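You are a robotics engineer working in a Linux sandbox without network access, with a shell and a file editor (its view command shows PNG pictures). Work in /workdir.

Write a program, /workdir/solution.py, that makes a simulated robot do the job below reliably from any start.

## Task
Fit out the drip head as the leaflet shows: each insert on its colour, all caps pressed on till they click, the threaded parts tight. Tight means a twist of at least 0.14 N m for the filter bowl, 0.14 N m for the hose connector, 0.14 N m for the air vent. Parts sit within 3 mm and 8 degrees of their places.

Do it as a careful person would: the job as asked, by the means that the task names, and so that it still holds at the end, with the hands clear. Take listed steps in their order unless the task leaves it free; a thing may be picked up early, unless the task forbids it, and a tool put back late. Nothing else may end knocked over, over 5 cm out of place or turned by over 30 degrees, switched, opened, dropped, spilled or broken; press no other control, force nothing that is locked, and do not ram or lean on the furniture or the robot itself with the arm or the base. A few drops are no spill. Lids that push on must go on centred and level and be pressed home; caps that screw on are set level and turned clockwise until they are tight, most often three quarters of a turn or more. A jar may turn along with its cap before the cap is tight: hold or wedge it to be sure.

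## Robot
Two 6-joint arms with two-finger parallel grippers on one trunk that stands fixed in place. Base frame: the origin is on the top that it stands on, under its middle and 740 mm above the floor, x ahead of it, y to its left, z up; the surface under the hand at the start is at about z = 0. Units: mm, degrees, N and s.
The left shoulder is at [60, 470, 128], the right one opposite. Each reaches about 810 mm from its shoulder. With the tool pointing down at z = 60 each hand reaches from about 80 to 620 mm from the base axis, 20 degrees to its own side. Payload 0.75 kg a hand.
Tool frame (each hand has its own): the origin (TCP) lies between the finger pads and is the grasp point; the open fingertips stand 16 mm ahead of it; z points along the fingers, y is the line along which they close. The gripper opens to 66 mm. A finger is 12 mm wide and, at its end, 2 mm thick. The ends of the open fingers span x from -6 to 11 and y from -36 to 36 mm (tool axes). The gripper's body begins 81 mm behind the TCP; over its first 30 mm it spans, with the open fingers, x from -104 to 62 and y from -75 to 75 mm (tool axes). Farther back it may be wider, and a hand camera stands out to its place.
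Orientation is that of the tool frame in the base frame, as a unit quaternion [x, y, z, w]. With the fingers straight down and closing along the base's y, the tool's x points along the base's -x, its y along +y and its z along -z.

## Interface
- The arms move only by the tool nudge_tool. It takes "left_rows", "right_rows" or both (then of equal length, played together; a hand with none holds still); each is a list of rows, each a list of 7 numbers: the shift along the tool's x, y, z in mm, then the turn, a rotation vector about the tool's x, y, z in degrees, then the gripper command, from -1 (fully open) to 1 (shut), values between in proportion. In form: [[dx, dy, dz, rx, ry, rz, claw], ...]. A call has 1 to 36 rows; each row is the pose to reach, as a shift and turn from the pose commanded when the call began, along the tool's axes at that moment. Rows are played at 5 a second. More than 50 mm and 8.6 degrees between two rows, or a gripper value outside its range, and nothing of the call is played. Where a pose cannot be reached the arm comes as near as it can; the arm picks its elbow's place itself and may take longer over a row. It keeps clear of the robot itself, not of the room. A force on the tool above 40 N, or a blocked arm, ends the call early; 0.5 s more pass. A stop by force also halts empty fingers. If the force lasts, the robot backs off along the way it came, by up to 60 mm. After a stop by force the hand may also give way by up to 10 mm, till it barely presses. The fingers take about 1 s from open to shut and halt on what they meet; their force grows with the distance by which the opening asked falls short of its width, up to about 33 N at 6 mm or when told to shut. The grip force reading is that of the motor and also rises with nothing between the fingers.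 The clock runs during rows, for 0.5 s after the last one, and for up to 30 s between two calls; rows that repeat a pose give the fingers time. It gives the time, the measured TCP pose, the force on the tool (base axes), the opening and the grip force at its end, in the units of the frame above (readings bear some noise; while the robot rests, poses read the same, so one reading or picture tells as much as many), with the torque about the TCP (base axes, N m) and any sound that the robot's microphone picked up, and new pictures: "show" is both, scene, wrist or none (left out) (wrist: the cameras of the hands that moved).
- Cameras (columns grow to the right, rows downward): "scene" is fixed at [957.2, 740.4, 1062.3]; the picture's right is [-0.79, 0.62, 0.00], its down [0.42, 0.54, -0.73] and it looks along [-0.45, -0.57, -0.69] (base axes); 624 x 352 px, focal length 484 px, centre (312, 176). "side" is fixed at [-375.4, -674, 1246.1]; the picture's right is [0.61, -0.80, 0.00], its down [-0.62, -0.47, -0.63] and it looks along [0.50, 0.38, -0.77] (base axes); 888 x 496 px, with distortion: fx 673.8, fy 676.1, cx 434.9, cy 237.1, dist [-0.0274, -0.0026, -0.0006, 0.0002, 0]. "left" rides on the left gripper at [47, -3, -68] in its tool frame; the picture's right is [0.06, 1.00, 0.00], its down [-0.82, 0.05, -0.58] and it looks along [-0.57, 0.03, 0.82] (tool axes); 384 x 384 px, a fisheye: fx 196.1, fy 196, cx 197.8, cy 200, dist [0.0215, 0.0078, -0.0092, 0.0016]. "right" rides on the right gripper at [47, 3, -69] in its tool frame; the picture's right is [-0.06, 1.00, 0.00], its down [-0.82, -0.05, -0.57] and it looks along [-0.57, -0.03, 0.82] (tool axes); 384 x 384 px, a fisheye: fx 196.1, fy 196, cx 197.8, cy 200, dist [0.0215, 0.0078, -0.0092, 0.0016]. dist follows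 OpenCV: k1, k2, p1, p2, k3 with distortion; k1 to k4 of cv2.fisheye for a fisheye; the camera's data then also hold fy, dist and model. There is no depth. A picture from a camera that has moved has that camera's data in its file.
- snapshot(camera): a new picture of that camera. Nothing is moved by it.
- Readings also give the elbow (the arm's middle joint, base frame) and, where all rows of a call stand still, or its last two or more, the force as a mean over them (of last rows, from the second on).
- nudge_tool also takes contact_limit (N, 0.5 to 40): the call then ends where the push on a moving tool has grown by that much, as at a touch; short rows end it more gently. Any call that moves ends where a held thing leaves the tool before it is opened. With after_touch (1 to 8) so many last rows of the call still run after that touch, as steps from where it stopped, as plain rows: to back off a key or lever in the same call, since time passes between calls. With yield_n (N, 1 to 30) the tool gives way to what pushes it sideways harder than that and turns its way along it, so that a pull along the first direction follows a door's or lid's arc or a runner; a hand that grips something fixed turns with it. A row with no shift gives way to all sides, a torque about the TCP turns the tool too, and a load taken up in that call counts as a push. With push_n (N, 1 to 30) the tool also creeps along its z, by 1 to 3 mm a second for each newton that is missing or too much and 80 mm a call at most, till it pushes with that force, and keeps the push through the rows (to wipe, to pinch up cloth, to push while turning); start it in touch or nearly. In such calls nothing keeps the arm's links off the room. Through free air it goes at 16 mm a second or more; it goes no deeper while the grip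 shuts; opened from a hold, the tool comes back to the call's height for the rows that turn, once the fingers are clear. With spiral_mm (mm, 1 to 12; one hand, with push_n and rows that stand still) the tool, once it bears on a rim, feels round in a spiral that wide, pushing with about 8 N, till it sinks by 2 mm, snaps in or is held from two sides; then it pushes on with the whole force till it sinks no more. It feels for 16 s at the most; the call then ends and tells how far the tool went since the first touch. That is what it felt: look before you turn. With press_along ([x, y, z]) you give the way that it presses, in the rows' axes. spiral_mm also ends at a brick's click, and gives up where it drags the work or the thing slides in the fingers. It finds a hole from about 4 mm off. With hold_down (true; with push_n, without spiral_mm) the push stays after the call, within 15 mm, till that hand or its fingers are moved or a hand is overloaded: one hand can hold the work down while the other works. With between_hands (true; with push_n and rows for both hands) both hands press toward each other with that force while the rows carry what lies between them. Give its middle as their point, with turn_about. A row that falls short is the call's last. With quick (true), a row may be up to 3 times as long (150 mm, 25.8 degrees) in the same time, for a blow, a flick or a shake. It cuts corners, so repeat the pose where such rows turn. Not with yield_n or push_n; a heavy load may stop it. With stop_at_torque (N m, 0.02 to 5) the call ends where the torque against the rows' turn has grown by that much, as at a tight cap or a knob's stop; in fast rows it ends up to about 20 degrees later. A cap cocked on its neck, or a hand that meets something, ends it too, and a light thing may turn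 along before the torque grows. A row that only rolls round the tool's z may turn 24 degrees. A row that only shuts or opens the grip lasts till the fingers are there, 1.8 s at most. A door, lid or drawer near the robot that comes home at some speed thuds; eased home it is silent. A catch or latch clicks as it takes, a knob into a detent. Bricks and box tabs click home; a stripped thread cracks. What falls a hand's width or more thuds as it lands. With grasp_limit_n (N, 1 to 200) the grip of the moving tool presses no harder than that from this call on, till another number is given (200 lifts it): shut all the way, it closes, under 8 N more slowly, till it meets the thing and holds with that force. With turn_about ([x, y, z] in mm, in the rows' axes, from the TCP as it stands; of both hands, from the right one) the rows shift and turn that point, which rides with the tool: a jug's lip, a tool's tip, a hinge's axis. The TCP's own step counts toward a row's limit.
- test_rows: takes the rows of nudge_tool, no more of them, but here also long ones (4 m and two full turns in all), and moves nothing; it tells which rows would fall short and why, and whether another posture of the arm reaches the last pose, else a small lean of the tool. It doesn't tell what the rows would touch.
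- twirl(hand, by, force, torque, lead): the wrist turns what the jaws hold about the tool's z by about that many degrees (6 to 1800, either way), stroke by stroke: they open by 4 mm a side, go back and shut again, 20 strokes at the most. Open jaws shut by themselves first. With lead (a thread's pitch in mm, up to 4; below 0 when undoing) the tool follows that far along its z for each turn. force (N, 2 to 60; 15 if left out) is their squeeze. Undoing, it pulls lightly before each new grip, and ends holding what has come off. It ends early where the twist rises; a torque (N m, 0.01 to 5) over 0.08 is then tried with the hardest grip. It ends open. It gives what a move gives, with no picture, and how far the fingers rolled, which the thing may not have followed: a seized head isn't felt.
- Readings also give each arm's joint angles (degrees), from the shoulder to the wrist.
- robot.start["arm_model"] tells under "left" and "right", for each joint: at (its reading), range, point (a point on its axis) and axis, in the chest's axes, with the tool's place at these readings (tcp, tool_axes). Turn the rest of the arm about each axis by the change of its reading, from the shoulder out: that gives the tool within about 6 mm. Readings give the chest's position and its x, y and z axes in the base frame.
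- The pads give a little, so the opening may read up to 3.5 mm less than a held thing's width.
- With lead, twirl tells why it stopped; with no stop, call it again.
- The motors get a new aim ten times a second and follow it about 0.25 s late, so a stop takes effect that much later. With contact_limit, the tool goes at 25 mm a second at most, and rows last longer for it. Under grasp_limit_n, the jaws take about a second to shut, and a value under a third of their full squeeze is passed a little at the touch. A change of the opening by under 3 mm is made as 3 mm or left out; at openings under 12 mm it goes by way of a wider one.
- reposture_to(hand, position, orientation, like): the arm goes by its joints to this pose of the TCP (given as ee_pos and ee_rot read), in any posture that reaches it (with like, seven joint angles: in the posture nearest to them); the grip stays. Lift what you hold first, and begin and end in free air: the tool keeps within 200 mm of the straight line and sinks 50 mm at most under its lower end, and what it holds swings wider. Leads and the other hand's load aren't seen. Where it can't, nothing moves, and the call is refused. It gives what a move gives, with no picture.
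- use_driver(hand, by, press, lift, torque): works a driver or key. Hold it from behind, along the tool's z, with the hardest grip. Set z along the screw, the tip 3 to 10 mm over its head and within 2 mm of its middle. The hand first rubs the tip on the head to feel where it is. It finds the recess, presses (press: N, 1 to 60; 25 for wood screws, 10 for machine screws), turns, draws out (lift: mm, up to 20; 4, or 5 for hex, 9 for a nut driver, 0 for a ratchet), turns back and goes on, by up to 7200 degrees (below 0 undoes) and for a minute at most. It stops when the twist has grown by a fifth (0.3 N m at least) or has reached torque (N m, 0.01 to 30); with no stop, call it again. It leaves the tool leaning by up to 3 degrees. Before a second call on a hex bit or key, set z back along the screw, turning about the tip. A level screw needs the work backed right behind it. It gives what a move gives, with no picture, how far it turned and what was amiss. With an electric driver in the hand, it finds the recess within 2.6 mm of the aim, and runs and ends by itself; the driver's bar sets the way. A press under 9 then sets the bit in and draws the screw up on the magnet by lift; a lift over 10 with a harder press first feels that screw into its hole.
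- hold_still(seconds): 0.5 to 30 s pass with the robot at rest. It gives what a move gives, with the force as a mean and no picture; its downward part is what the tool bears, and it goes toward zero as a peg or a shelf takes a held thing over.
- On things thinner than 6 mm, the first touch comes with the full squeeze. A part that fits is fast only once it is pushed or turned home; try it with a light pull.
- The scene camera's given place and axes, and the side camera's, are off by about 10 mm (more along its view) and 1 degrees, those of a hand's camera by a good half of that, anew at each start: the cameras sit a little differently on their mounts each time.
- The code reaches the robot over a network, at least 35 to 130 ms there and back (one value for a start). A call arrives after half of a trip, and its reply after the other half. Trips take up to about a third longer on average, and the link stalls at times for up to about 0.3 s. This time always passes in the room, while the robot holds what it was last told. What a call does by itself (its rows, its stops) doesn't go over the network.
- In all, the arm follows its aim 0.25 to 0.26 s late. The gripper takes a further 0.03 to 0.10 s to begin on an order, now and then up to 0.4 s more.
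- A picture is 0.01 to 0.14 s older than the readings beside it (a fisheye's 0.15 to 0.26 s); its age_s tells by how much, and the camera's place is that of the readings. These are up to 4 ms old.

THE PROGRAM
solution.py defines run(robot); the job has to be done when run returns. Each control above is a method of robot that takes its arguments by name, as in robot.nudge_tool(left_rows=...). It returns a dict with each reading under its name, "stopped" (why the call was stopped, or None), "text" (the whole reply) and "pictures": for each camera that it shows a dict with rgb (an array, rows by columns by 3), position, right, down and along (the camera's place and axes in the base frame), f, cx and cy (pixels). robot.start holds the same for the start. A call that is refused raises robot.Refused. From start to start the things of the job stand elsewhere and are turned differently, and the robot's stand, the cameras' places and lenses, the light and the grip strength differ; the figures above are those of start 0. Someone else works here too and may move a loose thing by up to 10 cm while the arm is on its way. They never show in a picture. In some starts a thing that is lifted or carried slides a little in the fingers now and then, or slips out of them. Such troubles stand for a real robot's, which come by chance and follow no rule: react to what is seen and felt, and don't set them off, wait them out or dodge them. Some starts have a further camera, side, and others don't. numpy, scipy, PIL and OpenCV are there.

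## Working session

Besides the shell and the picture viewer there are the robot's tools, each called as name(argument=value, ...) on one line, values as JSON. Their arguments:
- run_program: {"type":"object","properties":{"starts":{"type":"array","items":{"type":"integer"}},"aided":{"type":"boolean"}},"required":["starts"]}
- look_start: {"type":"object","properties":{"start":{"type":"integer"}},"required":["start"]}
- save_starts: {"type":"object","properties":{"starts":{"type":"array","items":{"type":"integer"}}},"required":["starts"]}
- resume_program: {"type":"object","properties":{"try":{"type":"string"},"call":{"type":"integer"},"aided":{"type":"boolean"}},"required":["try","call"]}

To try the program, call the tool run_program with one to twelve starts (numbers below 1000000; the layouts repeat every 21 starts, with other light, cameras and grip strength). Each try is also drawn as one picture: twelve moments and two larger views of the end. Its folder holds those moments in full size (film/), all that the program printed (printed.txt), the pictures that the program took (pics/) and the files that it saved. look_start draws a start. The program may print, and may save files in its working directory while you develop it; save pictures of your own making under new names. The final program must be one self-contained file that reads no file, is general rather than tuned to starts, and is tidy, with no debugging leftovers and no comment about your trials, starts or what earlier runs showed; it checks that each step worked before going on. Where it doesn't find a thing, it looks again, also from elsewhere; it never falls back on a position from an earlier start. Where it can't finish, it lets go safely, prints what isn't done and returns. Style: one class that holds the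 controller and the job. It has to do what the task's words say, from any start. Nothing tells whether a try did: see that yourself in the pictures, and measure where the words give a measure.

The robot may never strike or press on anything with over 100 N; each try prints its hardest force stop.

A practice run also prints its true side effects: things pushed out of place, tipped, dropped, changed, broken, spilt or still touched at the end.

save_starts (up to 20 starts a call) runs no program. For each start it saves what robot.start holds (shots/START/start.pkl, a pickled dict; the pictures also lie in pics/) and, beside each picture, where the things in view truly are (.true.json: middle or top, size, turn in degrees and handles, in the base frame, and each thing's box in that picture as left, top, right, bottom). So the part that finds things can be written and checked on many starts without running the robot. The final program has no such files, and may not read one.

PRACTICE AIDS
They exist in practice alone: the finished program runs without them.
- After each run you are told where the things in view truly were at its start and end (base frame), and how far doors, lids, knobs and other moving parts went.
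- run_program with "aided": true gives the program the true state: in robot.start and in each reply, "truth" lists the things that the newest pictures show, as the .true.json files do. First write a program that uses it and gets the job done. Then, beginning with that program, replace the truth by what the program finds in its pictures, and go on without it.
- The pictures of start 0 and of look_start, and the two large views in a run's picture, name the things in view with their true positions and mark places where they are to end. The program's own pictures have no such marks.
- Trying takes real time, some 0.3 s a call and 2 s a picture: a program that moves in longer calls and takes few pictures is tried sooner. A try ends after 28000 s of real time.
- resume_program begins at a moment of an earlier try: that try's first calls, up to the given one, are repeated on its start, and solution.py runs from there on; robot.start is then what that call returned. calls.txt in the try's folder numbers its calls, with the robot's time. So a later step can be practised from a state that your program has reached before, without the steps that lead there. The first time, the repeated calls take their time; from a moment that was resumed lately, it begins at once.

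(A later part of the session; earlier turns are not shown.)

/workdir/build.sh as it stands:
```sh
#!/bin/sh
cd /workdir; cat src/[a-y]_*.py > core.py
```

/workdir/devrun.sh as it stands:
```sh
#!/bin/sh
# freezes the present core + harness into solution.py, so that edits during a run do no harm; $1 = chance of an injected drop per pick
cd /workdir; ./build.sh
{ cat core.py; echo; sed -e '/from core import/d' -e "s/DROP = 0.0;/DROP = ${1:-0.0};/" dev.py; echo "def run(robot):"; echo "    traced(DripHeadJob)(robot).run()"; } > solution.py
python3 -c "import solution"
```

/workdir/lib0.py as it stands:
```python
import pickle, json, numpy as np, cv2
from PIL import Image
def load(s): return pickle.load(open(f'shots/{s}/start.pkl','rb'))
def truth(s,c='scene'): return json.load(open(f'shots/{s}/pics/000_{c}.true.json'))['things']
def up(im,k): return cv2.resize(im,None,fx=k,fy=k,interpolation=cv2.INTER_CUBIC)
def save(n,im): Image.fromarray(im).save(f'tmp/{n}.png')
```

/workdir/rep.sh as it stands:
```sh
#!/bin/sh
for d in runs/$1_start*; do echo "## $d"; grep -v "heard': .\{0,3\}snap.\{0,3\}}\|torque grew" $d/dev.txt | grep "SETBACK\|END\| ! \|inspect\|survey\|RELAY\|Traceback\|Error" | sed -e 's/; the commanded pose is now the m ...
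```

```bash
cd /workdir && ./devrun.sh && tail -5 solution.py && cat dev.py
```

```text
            s.say('head', unstep(s.head), [(p.kind, *middle(p).round().astype(int).tolist(), round(float(p.votes), 2)) for p in s.parts]); s.checkpoint()
    return T
def readlog0(run): return [pickle.load(open(f'/workdir/runs/{run}/log.pkl', 'rb'))[2]]
def run(robot):
    traced(DripHeadJob)(robot).run()
"""Development harness: logs all calls, saves checkpoints."""
import pickle, time, os, traceback, copy
import numpy as np
np.set_printoptions(precision=2, suppress=True, linewidth=200)
def make(Base):
    class Dev(Base):
        def __init__(s, robot, resume=None):
            s.log = [('start', {}, pickle.load(open(os.path.dirname(resume) + '/log.pkl', 'rb'))[2] if resume else robot.start, '')]; s.tag = ''; s.n = 0; s.known = {}
            if resume: s.robot = robot; s.clicks = 0
            else: super().__init__(robot)
            if resume:
                d = pickle.load(open(resume, 'rb')); s.__dict__.update(d); s.reading = robot.start
                from core import forward, slack
                for h, a in s.arms.items():
                    if not hasattr(a, 'command'): q = s.joints(h); a.command = forward(h, q - slack(q)[0]); a.doubt = .9
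            s.truth = robot.start.get('truth'); s.t0 = time.time(); s.lf = open('log.pkl', 'wb'); pickle.dump(s.log[0], s.lf)
        def call(s, name, **k):
            r = super().call(name, **k); s.n += 1
            if 'truth' in r: s.truth = r['truth']
            st = {h: dict(offsets=a.offsets, mount=a.mount, local=a.local) for h, a in s.arms.items()}
            st['head'] = s.head; st['n'] = s.n
            pickle.dump((name, k, r, s.tag, st), s.lf); s.lf.flush()
            return r
        def checkpoint(s, name=''):
            d = {k: v for k, v in s.__dict__.items() if k not in ('robot', 'log', 'lf', 'reading')}
            pickle.dump(d, open(f'state_{s.n}.pkl', 'wb')); s.say('checkpoint', s.n, name)
        def say(s, *a):
            with open('dev.txt', 'a') as f: print(f"[{s.n} t{s.reading['clock']:.0f}]", *a, file=f)
    return Dev
def readlog(path):
    out = []
    with open(path, 'rb') as f:
        while True:
            try: out.append(pickle.load(f))
            except (EOFError, pickle.UnpicklingError): return out
def traced(Base):
    from core import tip_of, unstep, carry, middle, PINCH, angle_between, UP, HANDS
    class T(make(Base)):
        def call(s, name, **k):
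            h = 'left' if 'left_rows' in k else 'right'; rows = name == 'nudge_tool' and k.get(h + '_rows')
            if rows and s.fuse is not None and s.arms[h].held and rows[-1][6] > .99:
                if s.fuse > len(rows): s.fuse -= len(rows)
                elif s.foot(h)[2] < 53 and s.tool(h)[2, 3] > 60 and len(rows) < 6: s.fuse = None
                else:
                    claw = 1 - (s.width(h) + 7) / 33; n = s.fuse; s.fuse = None; s.dropped = s.arms[h].held.kind
                    super().call(name, **{h + '_rows': (rows[:n - 1] + [rows[n - 1][:6] + [claw]] + [rows[min(n, len(rows) - 1)][:6] + [claw]])[:36]})
                    r = dict(super().call(name, **{h + '_rows': [[0] * 6 + [1]]}, show='scene')); r['stopped'] = 'FAKE: a held thing left the tool'
                    p = s.foot(h); s.say('   ! DROP', s.dropped, 'in head frame', carry(np.linalg.inv(s.head), p).round(), [t for t in s.near(p, 200) if t[0][:3] in {'cap': 'cle', 'screen': 'fil', 'bowl': 'fil'}.get(s.dropped, s.dropped) and (t[2] > 5 or np.linalg.norm(np.array(t[1][:2]) - p[:2]) < 40)])
                    return r
            r = super().call(name, **k)
            extra = {x: r[x] for x in r if x in ('stopped', 'heard') and r[x] or 'reach' in x}
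            if extra: s.say('   !', extra)
            return r
        def near(s, p, d=30):
            T = [t for t in (s.truth or []) if np.linalg.norm(np.array(t['centre'])[:2] - p[:2]) < d]
            return [(t['name'][:9], t['centre'], t['tilt'], t['foot_top_z']) for t in T]
        def plan(s, part, seat):
            m = super().plan(part, seat)
            s.say('plan', part.kind, middle(part), 'tip', tip_of(part.pose), m.hand, 'slant', round(np.degrees(np.arctan2(-m.hold[0, 2], -m.hold[2, 2]))), 'cost', round(m.cost, 1), 'direct' if m.goal is seat else f'RELAY {m.goal[:3,3]}')
            return m
        def admitted(s, hand, tool, opening, spare):
            n = s.n; ok = super().admitted(hand, tool, opening, spare)
            if s.n > n: s.say('  admitted', ok, spare, tool[:3, 3], tool[:3, 0], tool[:3, 2])
            return ok
        def locate(s, view, part, *a, **k):
            old = part.pose; ok = super().locate(view, part, *a, **k); s.say('  locate', ok, part.pose[:3, 3], 'moved', (part.pose - old)[:3, 3]); return ok
        def measure_hold(s, view, *a):
            arm = s.arms[view.hand]; old = arm.hold; f = super().measure_hold(view, *a)
            s.say('  hold', arm.hold[:3, 3], arm.hold[:2, 2], 'd', (arm.hold - old)[:3, 3], f and (f.count, round(float(f.share), 2)), 'w', s.width(view.hand)); return f
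        def sight_head(s, view, *a, **k):
            r = super().sight_head(view, *a, **k)
            if s.walls is not None: s.say('  head', r and (r.count, round(float(r.share), 2)), unstep(s.arms[view.hand].local))
            return r
        def state(s, hand, goal=None):
            arm = s.arms[hand]; P = arm.hold[:3, 3] if arm.held else PINCH; t = s.tool(hand); out = ['z %.1f' % carry(t, P)[2]]
            if goal is not None: out += ['err', carry(t, P) - carry(goal, P), 'tilt %.1f' % angle_between(t[:3, 2], goal[:3, 2])]
            return out + ['F', s.reading[hand + '_force'], 'M', s.reading[hand + '_moment']]
        def descend(s, hand, goal, *a, **k):
            r = super().descend(hand, goal, *a, **k); s.say('  desc', *s.state(hand, goal)); return r
        def press(s, hand, body, force, *a, **k):
            r = super().press(hand, body, force, *a, **k); s.say('  press', force, r, *s.state(hand, s.holding(hand, body, body[2, 3]))); return r
        def release(s, hand, *a, **k):
            s.fuse = None; p = carry(s.tool(hand), PINCH); v = super().release(hand, *a, **k); s.say('  released', s.near(p)); return v
        def recover(s, *a, **k):
            import sys; s.say('SETBACK', sys._getframe(1).f_locals.get('trouble')); return super().recover(*a, **k)
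        def retake(s, *a, **k):
            s.say('  retake'); return super().retake(*a, **k)
        def put_aside(s, *a, **k):
            s.say('  put_aside'); return super().put_aside(*a, **k)
        DROP = 0.0; fuse = None
        def seize(s, part, move, *a, **k):
            if not hasattr(s, 'luck'): s.luck = np.random.default_rng(int(abs(s.head[0, 3]) * 1000))
            s.fuse = int(s.luck.integers(3, 36)) if s.luck.random() < s.DROP and part.kind != getattr(s, 'dropped', None) else None
            return super().seize(part, move, *a, **k)
        def screw(s, *a, **k):
            s.fuse = None; return super().screw(*a, **k)
        def fit(s, kind, spot, *a, **k):
            s.tag = kind; s.say('=====', kind, spot); r = super().fit(kind, spot, *a, **k); s.checkpoint(); return r
        def roll(s, hand, degrees, swing, *a, **k):
            r = super().roll(hand, degrees, swing, *a, **k)
            if degrees > 0: s.say('  roll %.0f q6 %.0f' % (degrees, s.joints(hand)[5]), *s.state(hand), 'w', s.width(hand))
            return r
        def seated(s, view, kind, seat):
            from core import SHAPES
            top = SHAPES[kind][-1]; s.say('  seated %.2f' % s.tinted_share(view, kind, seat, [(top[0] - 1, max(top[1], 23), top[2] - 1, top[3])])); return super().seated(view, kind, seat)
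        def inspect(s, point, *a, **k):
            r = super().inspect(point, *a, **k); s.say('  inspect', point.round(), r is not None, [(p.kind, *middle(p).round().astype(int).tolist(), tip_of(p.pose), round(float(p.votes), 1)) for p in s.parts if np.linalg.norm((middle(p) - point)[:2]) < 60]); return r
        def examine(s, view, part, *a):
            old = tip_of(part.pose); r = super().examine(view, part, *a)
            if old or tip_of(part.pose) or not r: s.say('  examine', part.kind, r, old, '->', tip_of(part.pose), part.pose[:3, 2], part.examined, s.near(middle(part)))
            return r
        def survey(s, hand, *a, **k):
            s.say('survey', hand, *a); return super().survey(hand, *a, **k)
        def run(s):
            try: super().run(); s.say('END', len(s.fitted))
            except Exception: s.say(traceback.format_exc()); s.say('END CRASH', len(s.fitted))
        def get_ready(s):
            s.tag = 'survey'; super().get_ready()
            for h, a in s.arms.items(): s.say(h, 'offs', a.offsets, (a.mount - a.given_mount)[:3, 3])
            s.say('head', unstep(s.head), [(p.kind, *middle(p).round().astype(int).tolist(), round(float(p.votes), 2)) for p in s.parts]); s.checkpoint()
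    return T
def readlog0(run): return [pickle.load(open(f'/workdir/runs/{run}/log.pkl', 'rb'))[2]]
```

run_program(starts=[235,236,237,238,239,241,243,245,247,248,249,250], aided=true)

```text
start 235: the program ran to its end; ended at 803 s after 391 calls; force stops 0; side effects: none; picture: runs/022_start235/film.png
truly, at the start (base frame, mm): red flow insert middle [506.0, -345.0, 17.0], turned -18.0 degrees; blue flow insert middle [285.0, -526.0, 17.0], turned -116.0 degrees; yellow flow insert middle [378.0, -375.0, 17.0], turned 81.0 degrees; yellow flow insert middle [415.0, -300.0, 17.0], turned 110.0 degrees; red flow insert middle [140.0, -342.0, 17.0], turned -15.0 degrees; blue flow insert middle [456.0, -261.0, 17.0], turned 7.0 degrees; filter screen middle [170.0, 87.0, 28.0], turned 152.0 degrees; clear outlet cap middle [20.0, -228.0, 21.0], turned 69.0 degrees; clear outlet cap middle [84.0, -132.0, 21.0], turned -4.0 degrees; blanking cap middle [419.0, -389.0, 8.0], turned -162.0 degrees; clear outlet cap middle [467.0, -51.0, 21.0], turned 27.0 degrees; clear outlet cap middle [356.0, -295.0, 21.0], turned 112.0 degrees; clear outlet cap middle [469.0, -547.0, 21.0], turned 38.0 degrees; clear outlet cap middle [478.0, -143.0, 21.0], turned 171.0 degrees; blanking cap middle [417.0, -483.0, 8.0], turned 27.0 degrees; filter bowl middle [497.0, 203.0, 33.0], turned -117.0 degrees
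truly, at the end (base frame, mm): red flow insert middle [302.0, -95.0, 55.0], turned 22.0 degrees; blue flow insert middle [358.0, -95.0, 55.0], turned -56.0 degrees; yellow flow insert middle [358.0, -195.0, 55.0], turned 101.0 degrees; yellow flow insert middle [302.0, -45.0, 55.0], turned 140.0 degrees; red flow insert middle [358.0, -45.0, 55.0], turned -105.0 degrees; blue flow insert middle [302.0, -145.0, 55.0], turned 27.0 degrees; filter screen middle [329.0, 23.0, 66.0], turned 162.0 degrees; clear outlet cap middle [358.0, -195.0, 67.0], turned 8.0 degrees; clear outlet cap middle [302.0, -45.0, 67.0], turned -35.0 degrees; blanking cap middle [302.0, -195.0, 54.0], turned -122.0 degrees; clear outlet cap middle [358.0, -95.0, 67.0], turned 27.0 degrees; clear outlet cap middle [302.0, -95.0, 67.0], turned 142.0 degrees; clear outlet cap middle [358.0, -45.0, 67.0], turned 97.0 degrees; clear outlet cap middle [302.0, -145.0, 67.0], turned -179.0 degrees; blanking cap middle [358.0, -145.0, 54.0], turned 77.0 degrees; filter bowl middle [330.0, 23.0, 71.0], turned 18.0 degrees

start 236: the program ran to its end; ended at 835 s after 414 calls; force stops 0; side effects: none; picture: runs/022_start236/film.png
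truly, at the start (base frame, mm): red flow insert middle [358.0, -207.0, 17.0], turned 172.0 degrees; blue flow insert middle [65.0, -230.0, 17.0], turned 34.0 degrees; yellow flow insert middle [401.0, -291.0, 17.0], turned -102.0 degrees; yellow flow insert middle [401.0, -417.0, 17.0], turned -98.0 degrees; red flow insert middle [432.0, -384.0, 17.0], turned -44.0 degrees; blue flow insert middle [209.0, -50.0, 17.0], turned -122.0 degrees; filter screen middle [203.0, 64.0, 28.0], turned 60.0 degrees; clear outlet cap middle [106.0, -55.0, 21.0], turned 82.0 degrees; clear outlet cap middle [103.0, -130.0, 21.0], turned -138.0 degrees; blanking cap middle [509.0, -529.0, 8.0], turned -56.0 degrees; clear outlet cap middle [372.0, -349.0, 21.0], turned 93.0 degrees; clear outlet cap middle [455.0, -129.0, 21.0], turned -176.0 degrees; clear outlet cap middle [532.0, -333.0, 21.0], turned 157.0 degrees; clear outlet cap middle [379.0, -251.0, 21.0], turned 88.0 degrees; blanking cap middle [488.0, -191.0, 8.0], turned 96.0 degrees; filter bowl middle [402.0, 272.0, 33.0], turned -95.0 degrees
truly, at the end (base frame, mm): red flow insert middle [358.0, 5.0, 55.0], turned -168.0 degrees; blue flow insert middle [302.0, -95.0, 55.0], turned 4.0 degrees; yellow flow insert middle [303.0, 5.0, 55.0], turned -12.0 degrees; yellow flow insert middle [358.0, -145.0, 55.0], turned -58.0 degrees; red flow insert middle [302.0, -44.0, 55.0], turned 6.0 degrees; blue flow insert middle [358.0, -45.0, 55.0], turned -142.0 degrees; filter screen middle [329.0, 73.0, 66.0], turned 70.0 degrees; clear outlet cap middle [358.0, -45.0, 67.0], turned 52.0 degrees; clear outlet cap middle [358.0, 5.0, 67.0], turned -158.0 degrees; blanking cap middle [358.0, -95.0, 54.0], turned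 -56.0 degrees; clear outlet cap middle [358.0, -145.0, 67.0], turned 124.0 degrees; clear outlet cap middle [302.0, -95.0, 67.0], turned -156.0 degrees; clear outlet cap middle [302.0, -45.0, 67.0], turned -163.0 degrees; clear outlet cap middle [302.0, 5.0, 67.0], turned 118.0 degrees; blanking cap middle [302.0, -145.0, 54.0], turned 106.0 degrees; filter bowl middle [330.0, 73.0, 71.0], turned 41.0 degrees

start 237: the program ran to its end; ended at 807 s after 407 calls; force stops 0; side effects: none; picture: runs/022_start237/film.png
truly, at the start (base frame, mm): red flow insert middle [204.0, -16.0, 17.0], turned -1.0 degrees; blue flow insert middle [167.0, -107.0, 17.0], turned -128.0 degrees; yellow flow insert middle [164.0, -382.0, 6.0], turned -54.0 degrees; yellow flow insert middle [460.0, -179.0, 17.0], turned 173.0 degrees; red flow insert middle [506.0, -362.0, 17.0], turned -166.0 degrees; blue flow insert middle [229.0, -61.0, 17.0], turned -105.0 degrees; filter screen middle [466.0, 217.0, 28.0], turned 70.0 degrees; clear outlet cap middle [469.0, -141.0, 21.0], turned 81.0 degrees; clear outlet cap middle [466.0, 98.0, 21.0], turned 111.0 degrees; blanking cap middle [244.0, -506.0, 8.0], turned -90.0 degrees; clear outlet cap middle [504.0, -409.0, 21.0], turned 24.0 degrees; clear outlet cap middle [515.0, -290.0, 21.0], turned 75.0 degrees; clear outlet cap middle [200.0, 99.0, 21.0], turned -128.0 degrees; clear outlet cap middle [453.0, -379.0, 21.0], turned -13.0 degrees; blanking cap middle [212.0, -136.0, 8.0], turned -90.0 degrees; filter bowl middle [283.0, 427.0, 33.0], turned 137.0 degrees
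truly, at the end (base frame, mm): red flow insert middle [358.0, 5.0, 55.0], turned -10.0 degrees; blue flow insert middle [358.0, -45.0, 55.0], turned -137.0 degrees; yellow flow insert middle [358.0, -144.0, 55.0], turned 35.0 degrees; yellow flow insert middle [302.0, 5.0, 55.0], turned 173.0 degrees; red flow insert middle [302.0, -45.0, 55.0], turned -115.0 degrees; blue flow insert middle [302.0, -95.0, 55.0], turned -115.0 degrees; filter screen middle [330.0, 73.0, 66.0], turned 41.0 degrees; clear outlet cap middle [302.0, -95.0, 67.0], turned 102.0 degrees; clear outlet cap middle [358.0, 5.0, 67.0], turned 92.0 degrees; blanking cap middle [302.0, -145.0, 54.0], turned -40.0 degrees; clear outlet cap middle [302.0, 5.0, 67.0], turned 75.0 degrees; clear outlet cap middle [302.0, -45.0, 67.0], turned 115.0 degrees; clear outlet cap middle [358.0, -45.0, 67.0], turned -147.0 degrees; clear outlet cap middle [358.0, -145.0, 67.0], turned 27.0 degrees; blanking cap middle [358.0, -95.0, 54.0], turned -111.0 degrees; filter bowl middle [330.0, 73.0, 71.0], turned -108.0 degrees

start 238: the program ran to its end; ended at 865 s after 422 calls; force stops 0; side effects: none; picture: runs/022_start238/film.png
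truly, at the start (base frame, mm): red flow insert middle [203.0, -163.0, 17.0], turned 172.0 degrees; blue flow insert middle [366.0, -357.0, 17.0], turned 102.0 degrees; yellow flow insert middle [367.0, -415.0, 17.0], turned -171.0 degrees; yellow flow insert middle [150.0, -365.0, 17.0], turned -154.0 degrees; red flow insert middle [356.0, -498.0, 17.0], turned 149.0 degrees; blue flow insert middle [249.0, -115.0, 17.0], turned 113.0 degrees; filter screen middle [212.0, 140.0, 28.0], turned -169.0 degrees; clear outlet cap middle [576.0, -361.0, 21.0], turned 123.0 degrees; clear outlet cap middle [304.0, -484.0, 21.0], turned -60.0 degrees; blanking cap middle [212.0, -210.0, 8.0], turned 5.0 degrees; clear outlet cap middle [571.0, -528.0, 21.0], turned 21.0 degrees; clear outlet cap middle [433.0, -370.0, 21.0], turned 44.0 degrees; clear outlet cap middle [102.0, -281.0, 21.0], turned 164.0 degrees; clear outlet cap middle [481.0, -260.0, 21.0], turned 70.0 degrees; blanking cap middle [473.0, -137.0, 8.0], turned -176.0 degrees; filter bowl middle [438.0, 394.0, 33.0], turned 55.0 degrees
truly, at the end (base frame, mm): red flow insert middle [358.0, -45.0, 55.0], turned 162.0 degrees; blue flow insert middle [302.0, -145.0, 55.0], turned 133.0 degrees; yellow flow insert middle [302.0, -45.0, 55.0], turned -121.0 degrees; yellow flow insert middle [358.0, -195.0, 55.0], turned 155.0 degrees; red flow insert middle [302.0, -95.0, 55.0], turned -141.0 degrees; blue flow insert middle [358.0, -95.0, 55.0], turned -16.0 degrees; filter screen middle [330.0, 24.0, 66.0], turned -168.0 degrees; clear outlet cap middle [302.0, -145.0, 67.0], turned 173.0 degrees; clear outlet cap middle [358.0, -195.0, 67.0], turned -20.0 degrees; blanking cap middle [358.0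, -145.0, 54.0], turned -5.0 degrees; clear outlet cap middle [358.0, -45.0, 67.0], turned 82.0 degrees; clear outlet cap middle [302.0, -45.0, 67.0], turned 94.0 degrees; clear outlet cap middle [358.0, -95.0, 67.0], turned 134.0 degrees; clear outlet cap middle [302.0, -95.0, 67.0], turned 101.0 degrees; blanking cap middle [302.0, -195.0, 54.0], turned -166.0 degrees; filter bowl middle [330.0, 23.0, 71.0], turned 170.0 degrees

start 239: the program ran to its end; ended at 949 s after 490 calls; force stops 0; side effects: none; picture: runs/022_start239/film.png
truly, at the start (base frame, mm): red flow insert middle [429.0, -51.0, 17.0], turned 128.0 degrees; blue flow insert middle [405.0, -394.0, 17.0], turned 49.0 degrees; yellow flow insert middle [217.0, -162.0, 17.0], turned -64.0 degrees; yellow flow insert middle [169.0, -106.0, 17.0], turned 158.0 degrees; red flow insert middle [223.0, -107.0, 17.0], turned -54.0 degrees; blue flow insert middle [287.0, -437.0, 17.0], turned 91.0 degrees; filter screen middle [277.0, 227.0, 28.0], turned 45.0 degrees; clear outlet cap middle [160.0, -153.0, 21.0], turned 104.0 degrees; clear outlet cap middle [422.0, -270.0, 21.0], turned -82.0 degrees; blanking cap middle [481.0, -384.0, 8.0], turned -55.0 degrees; clear outlet cap middle [386.0, -452.0, 21.0], turned -159.0 degrees; clear outlet cap middle [452.0, -148.0, 21.0], turned 9.0 degrees; clear outlet cap middle [458.0, -90.0, 21.0], turned 79.0 degrees; clear outlet cap middle [584.0, -402.0, 21.0], turned -154.0 degrees; blanking cap middle [228.0, -494.0, 8.0], turned -125.0 degrees; filter bowl middle [199.0, 86.0, 33.0], turned 91.0 degrees
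truly, at the end (base frame, mm): red flow insert middle [358.0, 5.0, 55.0], turned 148.0 degrees; blue flow insert middle [302.0, -95.0, 55.0], turned 98.0 degrees; yellow flow insert middle [302.0, 5.0, 55.0], turned -64.0 degrees; yellow flow insert middle [358.0, -145.0, 55.0], turned 137.0 degrees; red flow insert middle [302.0, -45.0, 55.0], turned -64.0 degrees; blue flow insert middle [358.0, -45.0, 55.0], turned 139.0 degrees; filter screen middle [330.0, 73.0, 66.0], turned 36.0 degrees; clear outlet cap middle [358.0, 5.0, 67.0], turned 94.0 degrees; clear outlet cap middle [358.0, -145.0, 67.0], turned -61.0 degrees; blanking cap middle [302.0, -145.0, 54.0], turned -16.0 degrees; clear outlet cap middle [358.0, -45.0, 67.0], turned -100.0 degrees; clear outlet cap middle [302.0, 5.0, 67.0], turned 28.0 degrees; clear outlet cap middle [302.0, -95.0, 67.0], turned 103.0 degrees; clear outlet cap middle [302.0, -45.0, 67.0], turned -105.0 degrees; blanking cap middle [358.0, -95.0, 54.0], turned -52.0 degrees; filter bowl middle [330.0, 73.0, 71.0], turned -94.0 degrees

start 241: the program ran to its end; ended at 875 s after 439 calls; force stops 0; side effects: none; picture: runs/022_start241/film.png
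truly, at the start (base frame, mm): red flow insert middle [434.0, -488.0, 17.0], turned -15.0 degrees; blue flow insert middle [418.0, -43.0, 6.0], turned -83.0 degrees; yellow flow insert middle [468.0, -267.0, 17.0], turned 180.0 degrees; yellow flow insert middle [59.0, -248.0, 17.0], turned -45.0 degrees; red flow insert middle [196.0, -132.0, 17.0], turned -121.0 degrees; blue flow insert middle [200.0, -166.0, 17.0], turned 152.0 degrees; filter screen middle [211.0, 2.0, 28.0], turned -131.0 degrees; clear outlet cap middle [334.0, -338.0, 21.0], turned 79.0 degrees; clear outlet cap middle [442.0, 8.0, 21.0], turned 23.0 degrees; blanking cap middle [562.0, -389.0, 8.0], turned -172.0 degrees; clear outlet cap middle [59.0, -164.0, 21.0], turned -60.0 degrees; clear outlet cap middle [67.0, -312.0, 21.0], turned -19.0 degrees; clear outlet cap middle [108.0, -42.0, 21.0], turned 14.0 degrees; clear outlet cap middle [404.0, -300.0, 21.0], turned -29.0 degrees; blanking cap middle [478.0, -46.0, 8.0], turned 17.0 degrees; filter bowl middle [141.0, 109.0, 33.0], turned 127.0 degrees
truly, at the end (base frame, mm): red flow insert middle [302.0, -45.0, 55.0], turned 45.0 degrees; blue flow insert middle [358.0, -45.0, 55.0], turned 139.0 degrees; yellow flow insert middle [302.0, 4.0, 55.0], turned -150.0 degrees; yellow flow insert middle [358.0, -145.0, 55.0], turned -95.0 degrees; red flow insert middle [358.0, 5.0, 55.0], turned -131.0 degrees; blue flow insert middle [302.0, -95.0, 55.0], turned 142.0 degrees; filter screen middle [330.0, 72.0, 66.0], turned -122.0 degrees; clear outlet cap middle [302.0, 5.0, 67.0], turned 109.0 degrees; clear outlet cap middle [302.0, -95.0, 67.0], turned 4.0 degrees; blanking cap middle [358.0, -95.0, 54.0], turned -132.0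 degrees; clear outlet cap middle [358.0, -145.0, 67.0], turned -100.0 degrees; clear outlet cap middle [358.0, -45.0, 67.0], turned -138.0 degrees; clear outlet cap middle [358.0, 5.0, 67.0], turned -6.0 degrees; clear outlet cap middle [302.0, -45.0, 67.0], turned 1.0 degrees; blanking cap middle [302.0, -145.0, 54.0], turned 16.0 degrees; filter bowl middle [330.0, 73.0, 71.0], turned -48.0 degrees

start 243: the program ran to its end; ended at 771 s after 398 calls; force stops 0; side effects: none; picture: runs/022_start243/film.png
truly, at the start (base frame, mm): red flow insert middle [513.0, -361.0, 17.0], turned 175.0 degrees; blue flow insert middle [166.0, -70.0, 17.0], turned 168.0 degrees; yellow flow insert middle [112.0, -337.0, 17.0], turned 89.0 degrees; yellow flow insert middle [223.0, 63.0, 17.0], turned -47.0 degrees; red flow insert middle [224.0, -12.0, 17.0], turned 0.0 degrees; blue flow insert middle [427.0, -204.0, 17.0], turned -32.0 degrees; filter screen middle [337.0, 319.0, 28.0], turned 98.0 degrees; clear outlet cap middle [388.0, -430.0, 21.0], turned 75.0 degrees; clear outlet cap middle [414.0, -352.0, 21.0], turned -85.0 degrees; blanking cap middle [476.0, -101.0, 8.0], turned -40.0 degrees; clear outlet cap middle [381.0, -288.0, 21.0], turned -117.0 degrees; clear outlet cap middle [206.0, -140.0, 21.0], turned -22.0 degrees; clear outlet cap middle [475.0, -178.0, 21.0], turned -37.0 degrees; clear outlet cap middle [494.0, -267.0, 21.0], turned 51.0 degrees; blanking cap middle [168.0, -321.0, 8.0], turned 25.0 degrees; filter bowl middle [157.0, 128.0, 33.0], turned -76.0 degrees
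truly, at the end (base frame, mm): red flow insert middle [302.0, -45.0, 55.0], turned -135.0 degrees; blue flow insert middle [358.0, -45.0, 55.0], turned 148.0 degrees; yellow flow insert middle [302.0, 5.0, 55.0], turned -11.0 degrees; yellow flow insert middle [358.0, -145.0, 55.0], turned 163.0 degrees; red flow insert middle [358.0, 5.0, 55.0], turned -10.0 degrees; blue flow insert middle [302.0, -95.0, 55.0], turned -12.0 degrees; clear outlet cap middle [358.0, 5.0, 67.0], turned 118.0 degrees; clear outlet cap middle [302.0, 5.0, 67.0], turned -45.0 degrees; blanking cap middle [302.0, -145.0, 54.0], turned -29.0 degrees; clear outlet cap middle [358.0, -145.0, 67.0], turned -96.0 degrees; clear outlet cap middle [358.0, -45.0, 67.0], turned -32.0 degrees; clear outlet cap middle [302.0, -95.0, 67.0], turned -16.0 degrees; clear outlet cap middle [302.0, -45.0, 67.0], turned 91.0 degrees; blanking cap middle [358.0, -95.0, 54.0], turned 36.0 degrees; filter bowl middle [330.0, 73.0, 71.0], turned 99.0 degrees; hose connector middle [296.0, 138.0, 60.0], turned -5.0 degrees

start 245: the program ran to its end; ended at 758 s after 387 calls; force stops 0; side effects: none; picture: runs/022_start245/film.png
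truly, at the start (base frame, mm): red flow insert middle [336.0, -396.0, 17.0], turned -33.0 degrees; blue flow insert middle [471.0, -264.0, 17.0], turned 42.0 degrees; yellow flow insert middle [79.0, -332.0, 17.0], turned -148.0 degrees; yellow flow insert middle [532.0, -292.0, 17.0], turned -90.0 degrees; red flow insert middle [335.0, -221.0, 17.0], turned 14.0 degrees; blue flow insert middle [134.0, -307.0, 17.0], turned 161.0 degrees; filter screen middle [174.0, 212.0, 28.0], turned 82.0 degrees; clear outlet cap middle [492.0, 10.0, 21.0], turned -160.0 degrees; clear outlet cap middle [480.0, 117.0, 21.0], turned -107.0 degrees; blanking cap middle [181.0, -174.0, 8.0], turned -130.0 degrees; clear outlet cap middle [482.0, -92.0, 21.0], turned -54.0 degrees; clear outlet cap middle [198.0, -74.0, 21.0], turned 25.0 degrees; clear outlet cap middle [194.0, -24.0, 21.0], turned -167.0 degrees; clear outlet cap middle [238.0, -188.0, 21.0], turned 64.0 degrees; blanking cap middle [438.0, -465.0, 8.0], turned 137.0 degrees; filter bowl middle [92.0, 203.0, 33.0], turned 157.0 degrees
truly, at the end (base frame, mm): red flow insert middle [302.0, -45.0, 55.0], turned 18.0 degrees; blue flow insert middle [302.0, -95.0, 55.0], turned 73.0 degrees; yellow flow insert middle [358.0, -145.0, 55.0], turned 111.0 degrees; yellow flow insert middle [302.0, 5.0, 55.0], turned -27.0 degrees; red flow insert middle [358.0, 5.0, 55.0], turned 34.0 degrees; blue flow insert middle [358.0, -45.0, 55.0], turned -129.0 degrees; filter screen middle [330.0, 74.0, 66.0], turned 91.0 degrees; clear outlet cap middle [358.0, 5.0, 67.0], turned -169.0 degrees; clear outlet cap middle [358.0, -45.0, 67.0], turned -127.0 degrees; blanking cap middle [358.0, -95.0, 54.0], turned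 -149.0 degrees; clear outlet cap middle [358.0, -145.0, 67.0], turned -54.0 degrees; clear outlet cap middle [302.0, 5.0, 67.0], turned 15.0 degrees; clear outlet cap middle [302.0, -45.0, 67.0], turned -177.0 degrees; clear outlet cap middle [302.0, -95.0, 67.0], turned 64.0 degrees; blanking cap middle [302.0, -145.0, 54.0], turned -173.0 degrees; filter bowl middle [330.0, 73.0, 71.0], turned -13.0 degrees

start 247: the program ran to its end; ended at 31 s after 11 calls; force stops 0; side effects: none; picture: runs/022_start247/film.png
truly, at the start (base frame, mm): red flow insert middle [471.0, -305.0, 17.0], turned -77.0 degrees; blue flow insert middle [279.0, -491.0, 17.0], turned -117.0 degrees; yellow flow insert middle [363.0, -233.0, 17.0], turned 115.0 degrees; yellow flow insert middle [436.0, -423.0, 17.0], turned -55.0 degrees; red flow insert middle [148.0, -118.0, 17.0], turned -41.0 degrees; blue flow insert middle [298.0, -305.0, 17.0], turned -85.0 degrees; filter screen middle [92.0, -111.0, 28.0], turned -47.0 degrees; clear outlet cap middle [219.0, -567.0, 21.0], turned -81.0 degrees; clear outlet cap middle [421.0, -145.0, 21.0], turned -59.0 degrees; blanking cap middle [289.0, -377.0, 8.0], turned 111.0 degrees; clear outlet cap middle [527.0, -369.0, 21.0], turned 12.0 degrees; clear outlet cap middle [412.0, -15.0, 21.0], turned 40.0 degrees; clear outlet cap middle [71.0, -187.0, 21.0], turned 177.0 degrees; clear outlet cap middle [413.0, -280.0, 21.0], turned 109.0 degrees; blanking cap middle [397.0, -534.0, 8.0], turned -158.0 degrees; filter bowl middle [201.0, 170.0, 33.0], turned -107.0 degrees
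truly, at the end (base frame, mm): red flow insert middle [471.0, -305.0, 17.0], turned -77.0 degrees; blue flow insert middle [279.0, -491.0, 17.0], turned -117.0 degrees; yellow flow insert middle [363.0, -233.0, 17.0], turned 115.0 degrees; yellow flow insert middle [436.0, -423.0, 17.0], turned -55.0 degrees; red flow insert middle [148.0, -118.0, 17.0], turned -41.0 degrees; blue flow insert middle [298.0, -305.0, 17.0], turned -85.0 degrees; filter screen middle [92.0, -111.0, 28.0], turned -47.0 degrees; clear outlet cap middle [219.0, -567.0, 21.0], turned -81.0 degrees; clear outlet cap middle [421.0, -145.0, 21.0], turned -59.0 degrees; blanking cap middle [289.0, -377.0, 8.0], turned 111.0 degrees; clear outlet cap middle [527.0, -369.0, 21.0], turned 12.0 degrees; clear outlet cap middle [412.0, -15.0, 21.0], turned 40.0 degrees; clear outlet cap middle [71.0, -187.0, 21.0], turned 177.0 degrees; clear outlet cap middle [413.0, -280.0, 21.0], turned 109.0 degrees; blanking cap middle [397.0, -534.0, 8.0], turned -158.0 degrees; filter bowl middle [201.0, 170.0, 33.0], turned -107.0 degrees
Stopped: the left hand could not be calibrated on the drip head.
Not fitted: blue, red, yellow, yellow, blue, red, cap, cap, cap, cap, cap, cap, blank, blank, screen, bowl, connector, vent

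start 248: the program ran to its end; ended at 800 s after 421 calls; force stops 0; side effects: none; picture: runs/022_start248/film.png
truly, at the start (base frame, mm): red flow insert middle [180.0, -326.0, 17.0], turned 6.0 degrees; blue flow insert middle [489.0, -355.0, 17.0], turned 92.0 degrees; yellow flow insert middle [328.0, -406.0, 17.0], turned 27.0 degrees; yellow flow insert middle [408.0, -342.0, 17.0], turned 121.0 degrees; red flow insert middle [444.0, -340.0, 17.0], turned 46.0 degrees; blue flow insert middle [459.0, -393.0, 17.0], turned 70.0 degrees; filter screen middle [197.0, 259.0, 28.0], turned 76.0 degrees; clear outlet cap middle [109.0, -202.0, 21.0], turned -178.0 degrees; clear outlet cap middle [449.0, -153.0, 21.0], turned -178.0 degrees; blanking cap middle [387.0, -531.0, 8.0], turned 117.0 degrees; clear outlet cap middle [501.0, -186.0, 21.0], turned 80.0 degrees; clear outlet cap middle [133.0, -132.0, 21.0], turned 11.0 degrees; clear outlet cap middle [63.0, -277.0, 21.0], turned -161.0 degrees; clear outlet cap middle [360.0, -353.0, 21.0], turned -22.0 degrees; blanking cap middle [482.0, -285.0, 8.0], turned 113.0 degrees; filter bowl middle [350.0, 181.0, 33.0], turned -176.0 degrees
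truly, at the end (base frame, mm): red flow insert middle [358.0, -95.0, 55.0], turned 6.0 degrees; blue flow insert middle [302.0, -195.0, 55.0], turned 132.0 degrees; yellow flow insert middle [358.0, -245.0, 55.0], turned 52.0 degrees; yellow flow insert middle [302.0, -95.0, 55.0], turned 161.0 degrees; red flow insert middle [302.0, -145.0, 55.0], turned 76.0 degrees; blue flow insert middle [358.0, -145.0, 55.0], turned 109.0 degrees; filter screen middle [330.0, -27.0, 66.0], turned 75.0 degrees; clear outlet cap middle [358.0, -245.0, 67.0], turned 143.0 degrees; clear outlet cap middle [302.0, -145.0, 67.0], turned -168.0 degrees; blanking cap middle [358.0, -195.0, 54.0], turned 178.0 degrees; clear outlet cap middle [302.0, -195.0, 67.0], turned 100.0 degrees; clear outlet cap middle [358.0, -95.0, 67.0], turned -18.0 degrees; clear outlet cap middle [358.0, -145.0, 67.0], turned 159.0 degrees; clear outlet cap middle [302.0, -95.0, 67.0], turned 19.0 degrees; blanking cap middle [302.0, -245.0, 54.0], turned 144.0 degrees; filter bowl middle [330.0, -27.0, 71.0], turned -65.0 degrees

start 249: the program ran to its end; ended at 675 s after 328 calls; force stops 0; side effects: none; picture: runs/022_start249/film.png
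truly, at the start (base frame, mm): red flow insert middle [590.0, -170.0, 17.0], turned 160.0 degrees; blue flow insert middle [456.0, -461.0, 17.0], turned -73.0 degrees; yellow flow insert middle [65.0, -262.0, 17.0], turned -135.0 degrees; yellow flow insert middle [393.0, -371.0, 17.0], turned -95.0 degrees; red flow insert middle [379.0, -314.0, 17.0], turned -52.0 degrees; blue flow insert middle [463.0, -244.0, 17.0], turned -64.0 degrees; filter screen middle [215.0, 23.0, 28.0], turned 152.0 degrees; clear outlet cap middle [314.0, -518.0, 21.0], turned -89.0 degrees; clear outlet cap middle [427.0, -333.0, 21.0], turned -86.0 degrees; blanking cap middle [487.0, -316.0, 8.0], turned 162.0 degrees; clear outlet cap middle [379.0, -415.0, 21.0], turned 154.0 degrees; clear outlet cap middle [182.0, -487.0, 21.0], turned -73.0 degrees; clear outlet cap middle [112.0, -56.0, 21.0], turned 30.0 degrees; clear outlet cap middle [379.0, -200.0, 21.0], turned 86.0 degrees; blanking cap middle [168.0, -387.0, 8.0], turned -84.0 degrees; filter bowl middle [209.0, 306.0, 33.0], turned -162.0 degrees
truly, at the end (base frame, mm): red flow insert middle [358.0, 5.0, 55.0], turned -171.0 degrees; blue flow insert middle [358.0, -45.0, 55.0], turned -24.0 degrees; yellow flow insert middle [358.0, -145.0, 55.0], turned -175.0 degrees; yellow flow insert middle [302.0, 5.0, 55.0], turned -65.0 degrees; red flow insert middle [302.0, -45.0, 55.0], turned -12.0 degrees; blue flow insert middle [302.0, -95.0, 55.0], turned -34.0 degrees; filter screen middle [215.0, 23.0, 28.0], turned 152.0 degrees; clear outlet cap middle [358.0, -145.0, 67.0], turned -111.0 degrees; clear outlet cap middle [302.0, -45.0, 67.0], turned -45.0 degrees; blanking cap middle [302.0, -145.0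, 54.0], turned -168.0 degrees; clear outlet cap middle [302.0, 5.0, 67.0], turned -156.0 degrees; clear outlet cap middle [358.0, 5.0, 67.0], turned 96.0 degrees; clear outlet cap middle [358.0, -45.0, 67.0], turned 0.0 degrees; clear outlet cap middle [302.0, -95.0, 67.0], turned 67.0 degrees; blanking cap middle [134.0, -438.0, 8.0], turned -77.0 degrees; filter bowl middle [209.0, 306.0, 33.0], turned -162.0 degrees
Stopped: the blank part could not be fitted (none was found).
Not fitted: blank, screen, bowl, connector, vent

start 250: the program ran to its end; ended at 789 s after 395 calls; force stops 0; side effects: none; picture: runs/022_start250/film.png
truly, at the start (base frame, mm): red flow insert middle [352.0, -403.0, 17.0], turned 10.0 degrees; blue flow insert middle [257.0, -270.0, 27.0], turned -94.0 degrees; yellow flow insert middle [292.0, -427.0, 17.0], turned -44.0 degrees; yellow flow insert middle [471.0, -394.0, 17.0], turned 145.0 degrees; red flow insert middle [308.0, -470.0, 17.0], turned -13.0 degrees; blue flow insert middle [492.0, -253.0, 17.0], turned -17.0 degrees; filter screen middle [162.0, 197.0, 28.0], turned -89.0 degrees; clear outlet cap middle [346.0, -233.0, 21.0], turned -117.0 degrees; clear outlet cap middle [487.0, 27.0, 21.0], turned 156.0 degrees; blanking cap middle [549.0, -375.0, 8.0], turned 160.0 degrees; clear outlet cap middle [147.0, -222.0, 21.0], turned -46.0 degrees; clear outlet cap middle [356.0, -336.0, 21.0], turned -26.0 degrees; clear outlet cap middle [94.0, -104.0, 21.0], turned -2.0 degrees; clear outlet cap middle [429.0, -426.0, 21.0], turned 97.0 degrees; blanking cap middle [498.0, -324.0, 8.0], turned 110.0 degrees; filter bowl middle [59.0, 171.0, 33.0], turned -101.0 degrees
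truly, at the end (base frame, mm): red flow insert middle [302.0, -45.0, 55.0], turned 61.0 degrees; blue flow insert middle [358.0, -45.0, 55.0], turned -83.0 degrees; yellow flow insert middle [358.0, -145.0, 55.0], turned -3.0 degrees; yellow flow insert middle [302.0, 5.0, 55.0], turned -165.0 degrees; red flow insert middle [358.0, 5.0, 55.0], turned -92.0 degrees; blue flow insert middle [302.0, -95.0, 55.0], turned 14.0 degrees; filter screen middle [329.0, 73.0, 66.0], turned -78.0 degrees; clear outlet cap middle [302.0, 5.0, 67.0], turned -96.0 degrees; clear outlet cap middle [358.0, 5.0, 67.0], turned 146.0 degrees; blanking cap middle [302.0, -145.0, 54.0], turned -159.0 degrees; clear outlet cap middle [358.0, -145.0, 67.0], turned -65.0 degrees; clear outlet cap middle [302.0, -45.0, 67.0], turned 15.0 degrees; clear outlet cap middle [358.0, -45.0, 67.0], turned -30.0 degrees; clear outlet cap middle [302.0, -95.0, 67.0], turned 148.0 degrees; blanking cap middle [358.0, -95.0, 54.0], turned 141.0 degrees; filter bowl middle [330.0, 73.0, 71.0], turned 94.0 degrees
```

```bash
cd /workdir; ./rep.sh 022 170 | grep -v "every row\|admitted True" | head -120; cat offline.py
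```

```text
## runs/022_start235
[18 t48] survey right
[30 t78] survey left
[171 t344]   inspect [472. -51.  17.] True [('cap', 471, -50, 17, 0, 1.2)]
[336 t687]   inspect [ 78. 161.  18.] True [('vent', 78, 162, 18, 0, 1.3)]
[391 t803] END 18
## runs/022_start236
[18 t51] survey right
[30 t79] survey left
[57 t138]   inspect [ 436. -393.   16.] True [('red', 432, -390, 16, 0, 1.5), ('yellow', 398, -424, 16, 0, 1.5)]
[347 t691]   inspect [490. -11.  18.] True [('vent', 487, -13, 18, 0, 1.0)]
[347 t691] plan vent [487.1  -12.54  16.45] tip 0 left slant 24 cost 10.4 RELAY [475. 180.   0.]
[414 t835] END 18
## runs/022_start237
[18 t51] survey right
[30 t78] survey left
[81 t177]   inspect [ 162. -385.    6.] True [('yellow', 164, -382, 6, 90, 1.5)]
[82 t177] plan yellow [ 164.8  -381.84    7.27] tip 90 right slant 55 cost 14.4 RELAY [ 375.  -260.    -0.5]
[119 t246]   inspect [201. -13.  16.] True [('red', 199, -16, 16, 0, 1.5)]
[254 t482]   inspect [284. 430.  32.] True [('bowl', 278, 429, 32, 0, 1.2)]
[302 t588] SETBACK the connector part is no longer under the hand
[304 t591]   inspect [259. 238.   0.] True []
[305 t594]   inspect [399. 238.   0.] True [('vent', 380, 283, 18, 0, 1.5)]
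[407 t807] END 18
## runs/022_start238
[18 t48] survey right
[30 t76] survey left
[106 t225]   inspect [ 207. -164.   16.] True [('blank', 218, -215, 8, 0, 1.5), ('red', 207, -166, 16, 0, 1.5)]
[237 t462]   inspect [451. 393.  32.] True []
[237 t462] survey right 12
[249 t491] survey left 12
[309 t626] plan connector [451.19  24.28  18.01] tip 0 left slant 12 cost 8.1 RELAY [300. 185.   0.]
[422 t865] END 18
## runs/022_start239
[18 t52] survey right
[30 t80] survey left
[106 t219]   inspect [427. -57.  16.] True [('red', 429, -50, 16, 0, 0.8), ('cap', 455, -94, 17, 0, 1.5)]
[299 t581] plan connector [474.73  72.88  18.01] tip 0 left slant 12 cost 7.1 RELAY [410. 280.   0.]
[490 t949] END 18
## runs/022_start241
[18 t52] survey right
[30 t80] survey left
[81 t183] SETBACK the yellow part has to be taken another way
[82 t185] plan yellow [  54.23 -246.86    6.01] tip 90 right slant 48 cost 14.9 RELAY [ 470.  -220.    -0.5]
[83 t189] SETBACK the yellow part has to be taken another way
[86 t195] SETBACK the yellow part is no longer under the hand
[88 t198]   inspect [  54. -250.    0.] True [('yellow', 58, -247, 16, 0, 0.9)]
[101 t221]   inspect [417. -46.   6.] True [('blue', 417, -45, 6, 90, 1.5), ('cap', 441, 4, 17, 0, 1.1)]
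[101 t221] plan blue [417.62 -45.14   5.63] tip 90 right slant -90 cost 29.0 RELAY [ 488.48 -130.32    5.8 ]
[113 t250]   inspect [ 480. -144.    6.] True [('blue', 480, -143, 6, 90, 1.5)]
[113 t250] plan blue [ 480.28 -143.13    5.93] tip 90 right slant -48 cost 16.6 RELAY [ 495.  -325.    -0.5]
[439 t874] END 18
## runs/022_start243
[18 t49] survey right
[30 t77] survey left
[174 t340] SETBACK the cap part is no longer under the hand
[176 t344]   inspect [ 384. -425.    0.] True []
[292 t558] plan connector [449.41  45.28  18.01] tip 0 left slant 12 cost 7.1 RELAY [180. 110.   0.]
[398 t771] END 18
## runs/022_start245
[18 t51] survey right
[30 t80] survey left
[107 t222]   inspect [ 343. -214.   16.] True [('red', 341, -217, 16, 0, 1.5)]
[187 t352]   inspect [502.  14.  17.] True [('cap', 499, 15, 17, 0, 0.8)]
[387 t758] END 18
## runs/022_start247
[11 t30] END 0
## runs/022_start248
[19 t46] survey right
[31 t73] survey left
[226 t410] SETBACK the screen part is not where it was seen
[228 t417]   inspect [192. 259.   0.] True [('screen', 211, 219, 28, 0, 0.4)]
[229 t419] SETBACK the screen part is not where it was seen
[231 t422]   inspect [211. 219.   0.] True [('screen', 236, 166, 28, 0, 1.4)]
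[244 t444]   inspect [350. 180.  32.] True [('bowl', 347, 182, 32, 0, 1.0)]
[245 t444] plan bowl [347.27 181.48  32.76] tip 0 left slant 0 cost 6.1 RELAY [125.  40.   0.]
[421 t800] END 18
## runs/022_start249
[18 t52] survey right
[30 t81] survey left
[105 t225]   inspect [ 595. -172.   16.] True [('red', 594, -173, 16, 0, 0.8)]
[226 t427] SETBACK the blank part is no longer under the hand
[228 t431]   inspect [ 170. -387.    0.] True []
[229 t433]   inspect [ 310. -387.    0.] True []
[230 t436]   inspect [ 100. -266.    0.] True []
[230 t436]   inspect [ 100. -508.    0.] False []
[231 t438]   inspect [ 240. -266.    0.] True []
[232 t441]   inspect [  30. -387.    0.] True []
[233 t444]   inspect [ 240. -508.    0.] True []
[233 t444] survey right 12
[244 t470] survey left 12
[256 t498] survey right -12
[267 t525] survey left -12
[280 t554] survey right 24
[292 t586] survey left 24
[304 t616] survey right -24
[314 t641] survey left -24
[328 t675] END 13
## runs/022_start250
[18 t50] survey right
[30 t79] survey left
[183 t368]   inspect [495.  27.  17.] True [('cap', 493, 28, 17, 0, 0.9)]
[395 t789] END 18
import os; os.environ['OPENBLAS_NUM_THREADS']='1'
import pickle,time
from core import *
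from lib0 import save,up,load,truth
np.set_printoptions(precision=2,suppress=True,linewidth=200)
def job(start): return DripHeadJob(Record(start=start))
def viewof(j,h,r):
    if 'left_ee_pos' in r: j.reading=r
    return j.view(h,r)
def gam(im,k=2): return up((255*(np.clip(im,0,255)/255)**.75).astype(np.uint8),k)
def dots(v,px,k=2,col=(0,255,0)):
    for p in px: cv2.circle(v,tuple(((p+.5)*k-.5).round().astype(int)),1,col,-1)
from dev import readlog
def pics(run,ns,k=1.5,cols=3,crop=None,name='a'):
    L=readlog(f'runs/{run}/log.pkl'); ims=[]
    for n in ns:
        e=[l for l in L[1:] if l[4]['n']==n][0]; p=list(e[2]['pictures'].values())[0]['rgb']
        if crop: p=p[crop[1]:crop[3],crop[0]:crop[2]]
        im=gam(p,k); cv2.putText(im,f'{n} {e[3]}',(4,18),0,.6,(255,255,255),2); ims.append(im)
    sheet(ims,cols,name)
def sheet(ims,cols,name='a'):
    ims=ims+[0*ims[0]]*(-len(ims)%cols)
    save(name,np.vstack([np.hstack(ims[i:i+cols]) for i in range(0,len(ims),cols)]))
def plot(series,title='',size=(420,320)):
    W,H=size; im=np.full((H,W,3),255,np.uint8)
    X=np.concatenate([np.asarray(s[0],float) for s in series]);Y=np.concatenate([np.asarray(s[1],float) for s in series])
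    x0,x1,y0,y1=X.min(),X.max()+1e-9,Y.min(),Y.max()+1e-9
    f=lambda x,y:(int(45+(x-x0)/(x1-x0)*(W-60)),int(H-25-(y-y0)/(y1-y0)*(H-50)))
    for t in np.linspace(0,1,5):
        x,y=x0+t*(x1-x0),y0+t*(y1-y0)
        cv2.line(im,f(x,y0),f(x,y1),(225,)*3); cv2.line(im,f(x0,y),f(x1,y),(225,)*3)
        cv2.putText(im,f'{x:.3g}',(f(x,y0)[0]-14,H-8),0,.38,(0,0,0)); cv2.putText(im,f'{y:.3g}',(2,f(x0,y)[1]+4),0,.38,(0,0,0))
    for s,c in zip(series,[(220,0,0),(0,0,220),(0,150,0),(200,120,0),(150,0,150),(0,150,150)]*3):
        P=[f(x,y) for x,y in zip(*s)]
        for a,b in zip(P,P[1:]): cv2.line(im,a,b,c,1,cv2.LINE_AA)
        for a in P: cv2.circle(im,a,2,c,-1)
    cv2.putText(im,title,(50,15),0,.5,(0,0,0)); return im
import glob
def restore(run,n=None):
    L=readlog(f'runs/{run}/log.pkl'); j=job(L[0][2])
    f=sorted(glob.glob(f'runs/{run}/state_*.pkl'),key=lambda s:int(s.split('_')[-1][:-4]))
    d=pickle.load(open(f[-1] if n is None else f'runs/{run}/state_{n}.pkl','rb'))
    for k in ('head','sightings'): setattr(j,k,d[k])
    for h in HANDS: j.arms[h].__dict__.update({k:v for k,v in d['arms'][h].__dict__.items() if k in('offsets','mount','finger_fits')})
    return j,L
def views(j,L,tag=None,ns=None):
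    out=[]
    for l in L[1:]:
        if (tag is None or l[3]==tag) and (ns is None or l[4]['n'] in ns) and l[2].get('pictures'):
            for h in l[2]['pictures']:
                if h in HANDS: v=viewof(j,h,l[2]); v.n=l[4]['n']; v.truth=l[2].get('truth'); out.append(v)
    return out
def pix(v,P): return project(v.lens,carry(np.linalg.inv(v.camera),P))
def closeup(v,P,size=70,px=280):
    """Perspective crop around a point, world-up at the top."""
    d=unit(P-v.camera[:3,3]); r=unit(np.cross(d,UP)); u=np.cross(r,d); g=np.linspace(-size/2,size/2,px)
    G=P+g[None,:,None]*r-g[:,None,None]*u
    return gam(cv2.remap(v.lens['rgb'],pix(v,G).astype(np.float32),None,cv2.INTER_CUBIC),1),G
```

```bash
cd /workdir && cat runs/022_start247/dev.txt; cat runs/022_start247/calls.txt | cut -c1-200
```

```text
[11 t30] END 0
1 1.5 s nudge_tool
2 4.5 s nudge_tool
3 8.0 s nudge_tool
4 12.7 s nudge_tool
5 14.4 s nudge_tool
6 16.2 s nudge_tool
7 18.8 s nudge_tool
8 20.9 s nudge_tool
9 22.7 s nudge_tool
10 25.5 s nudge_tool
11 30.5 s nudge_tool
```

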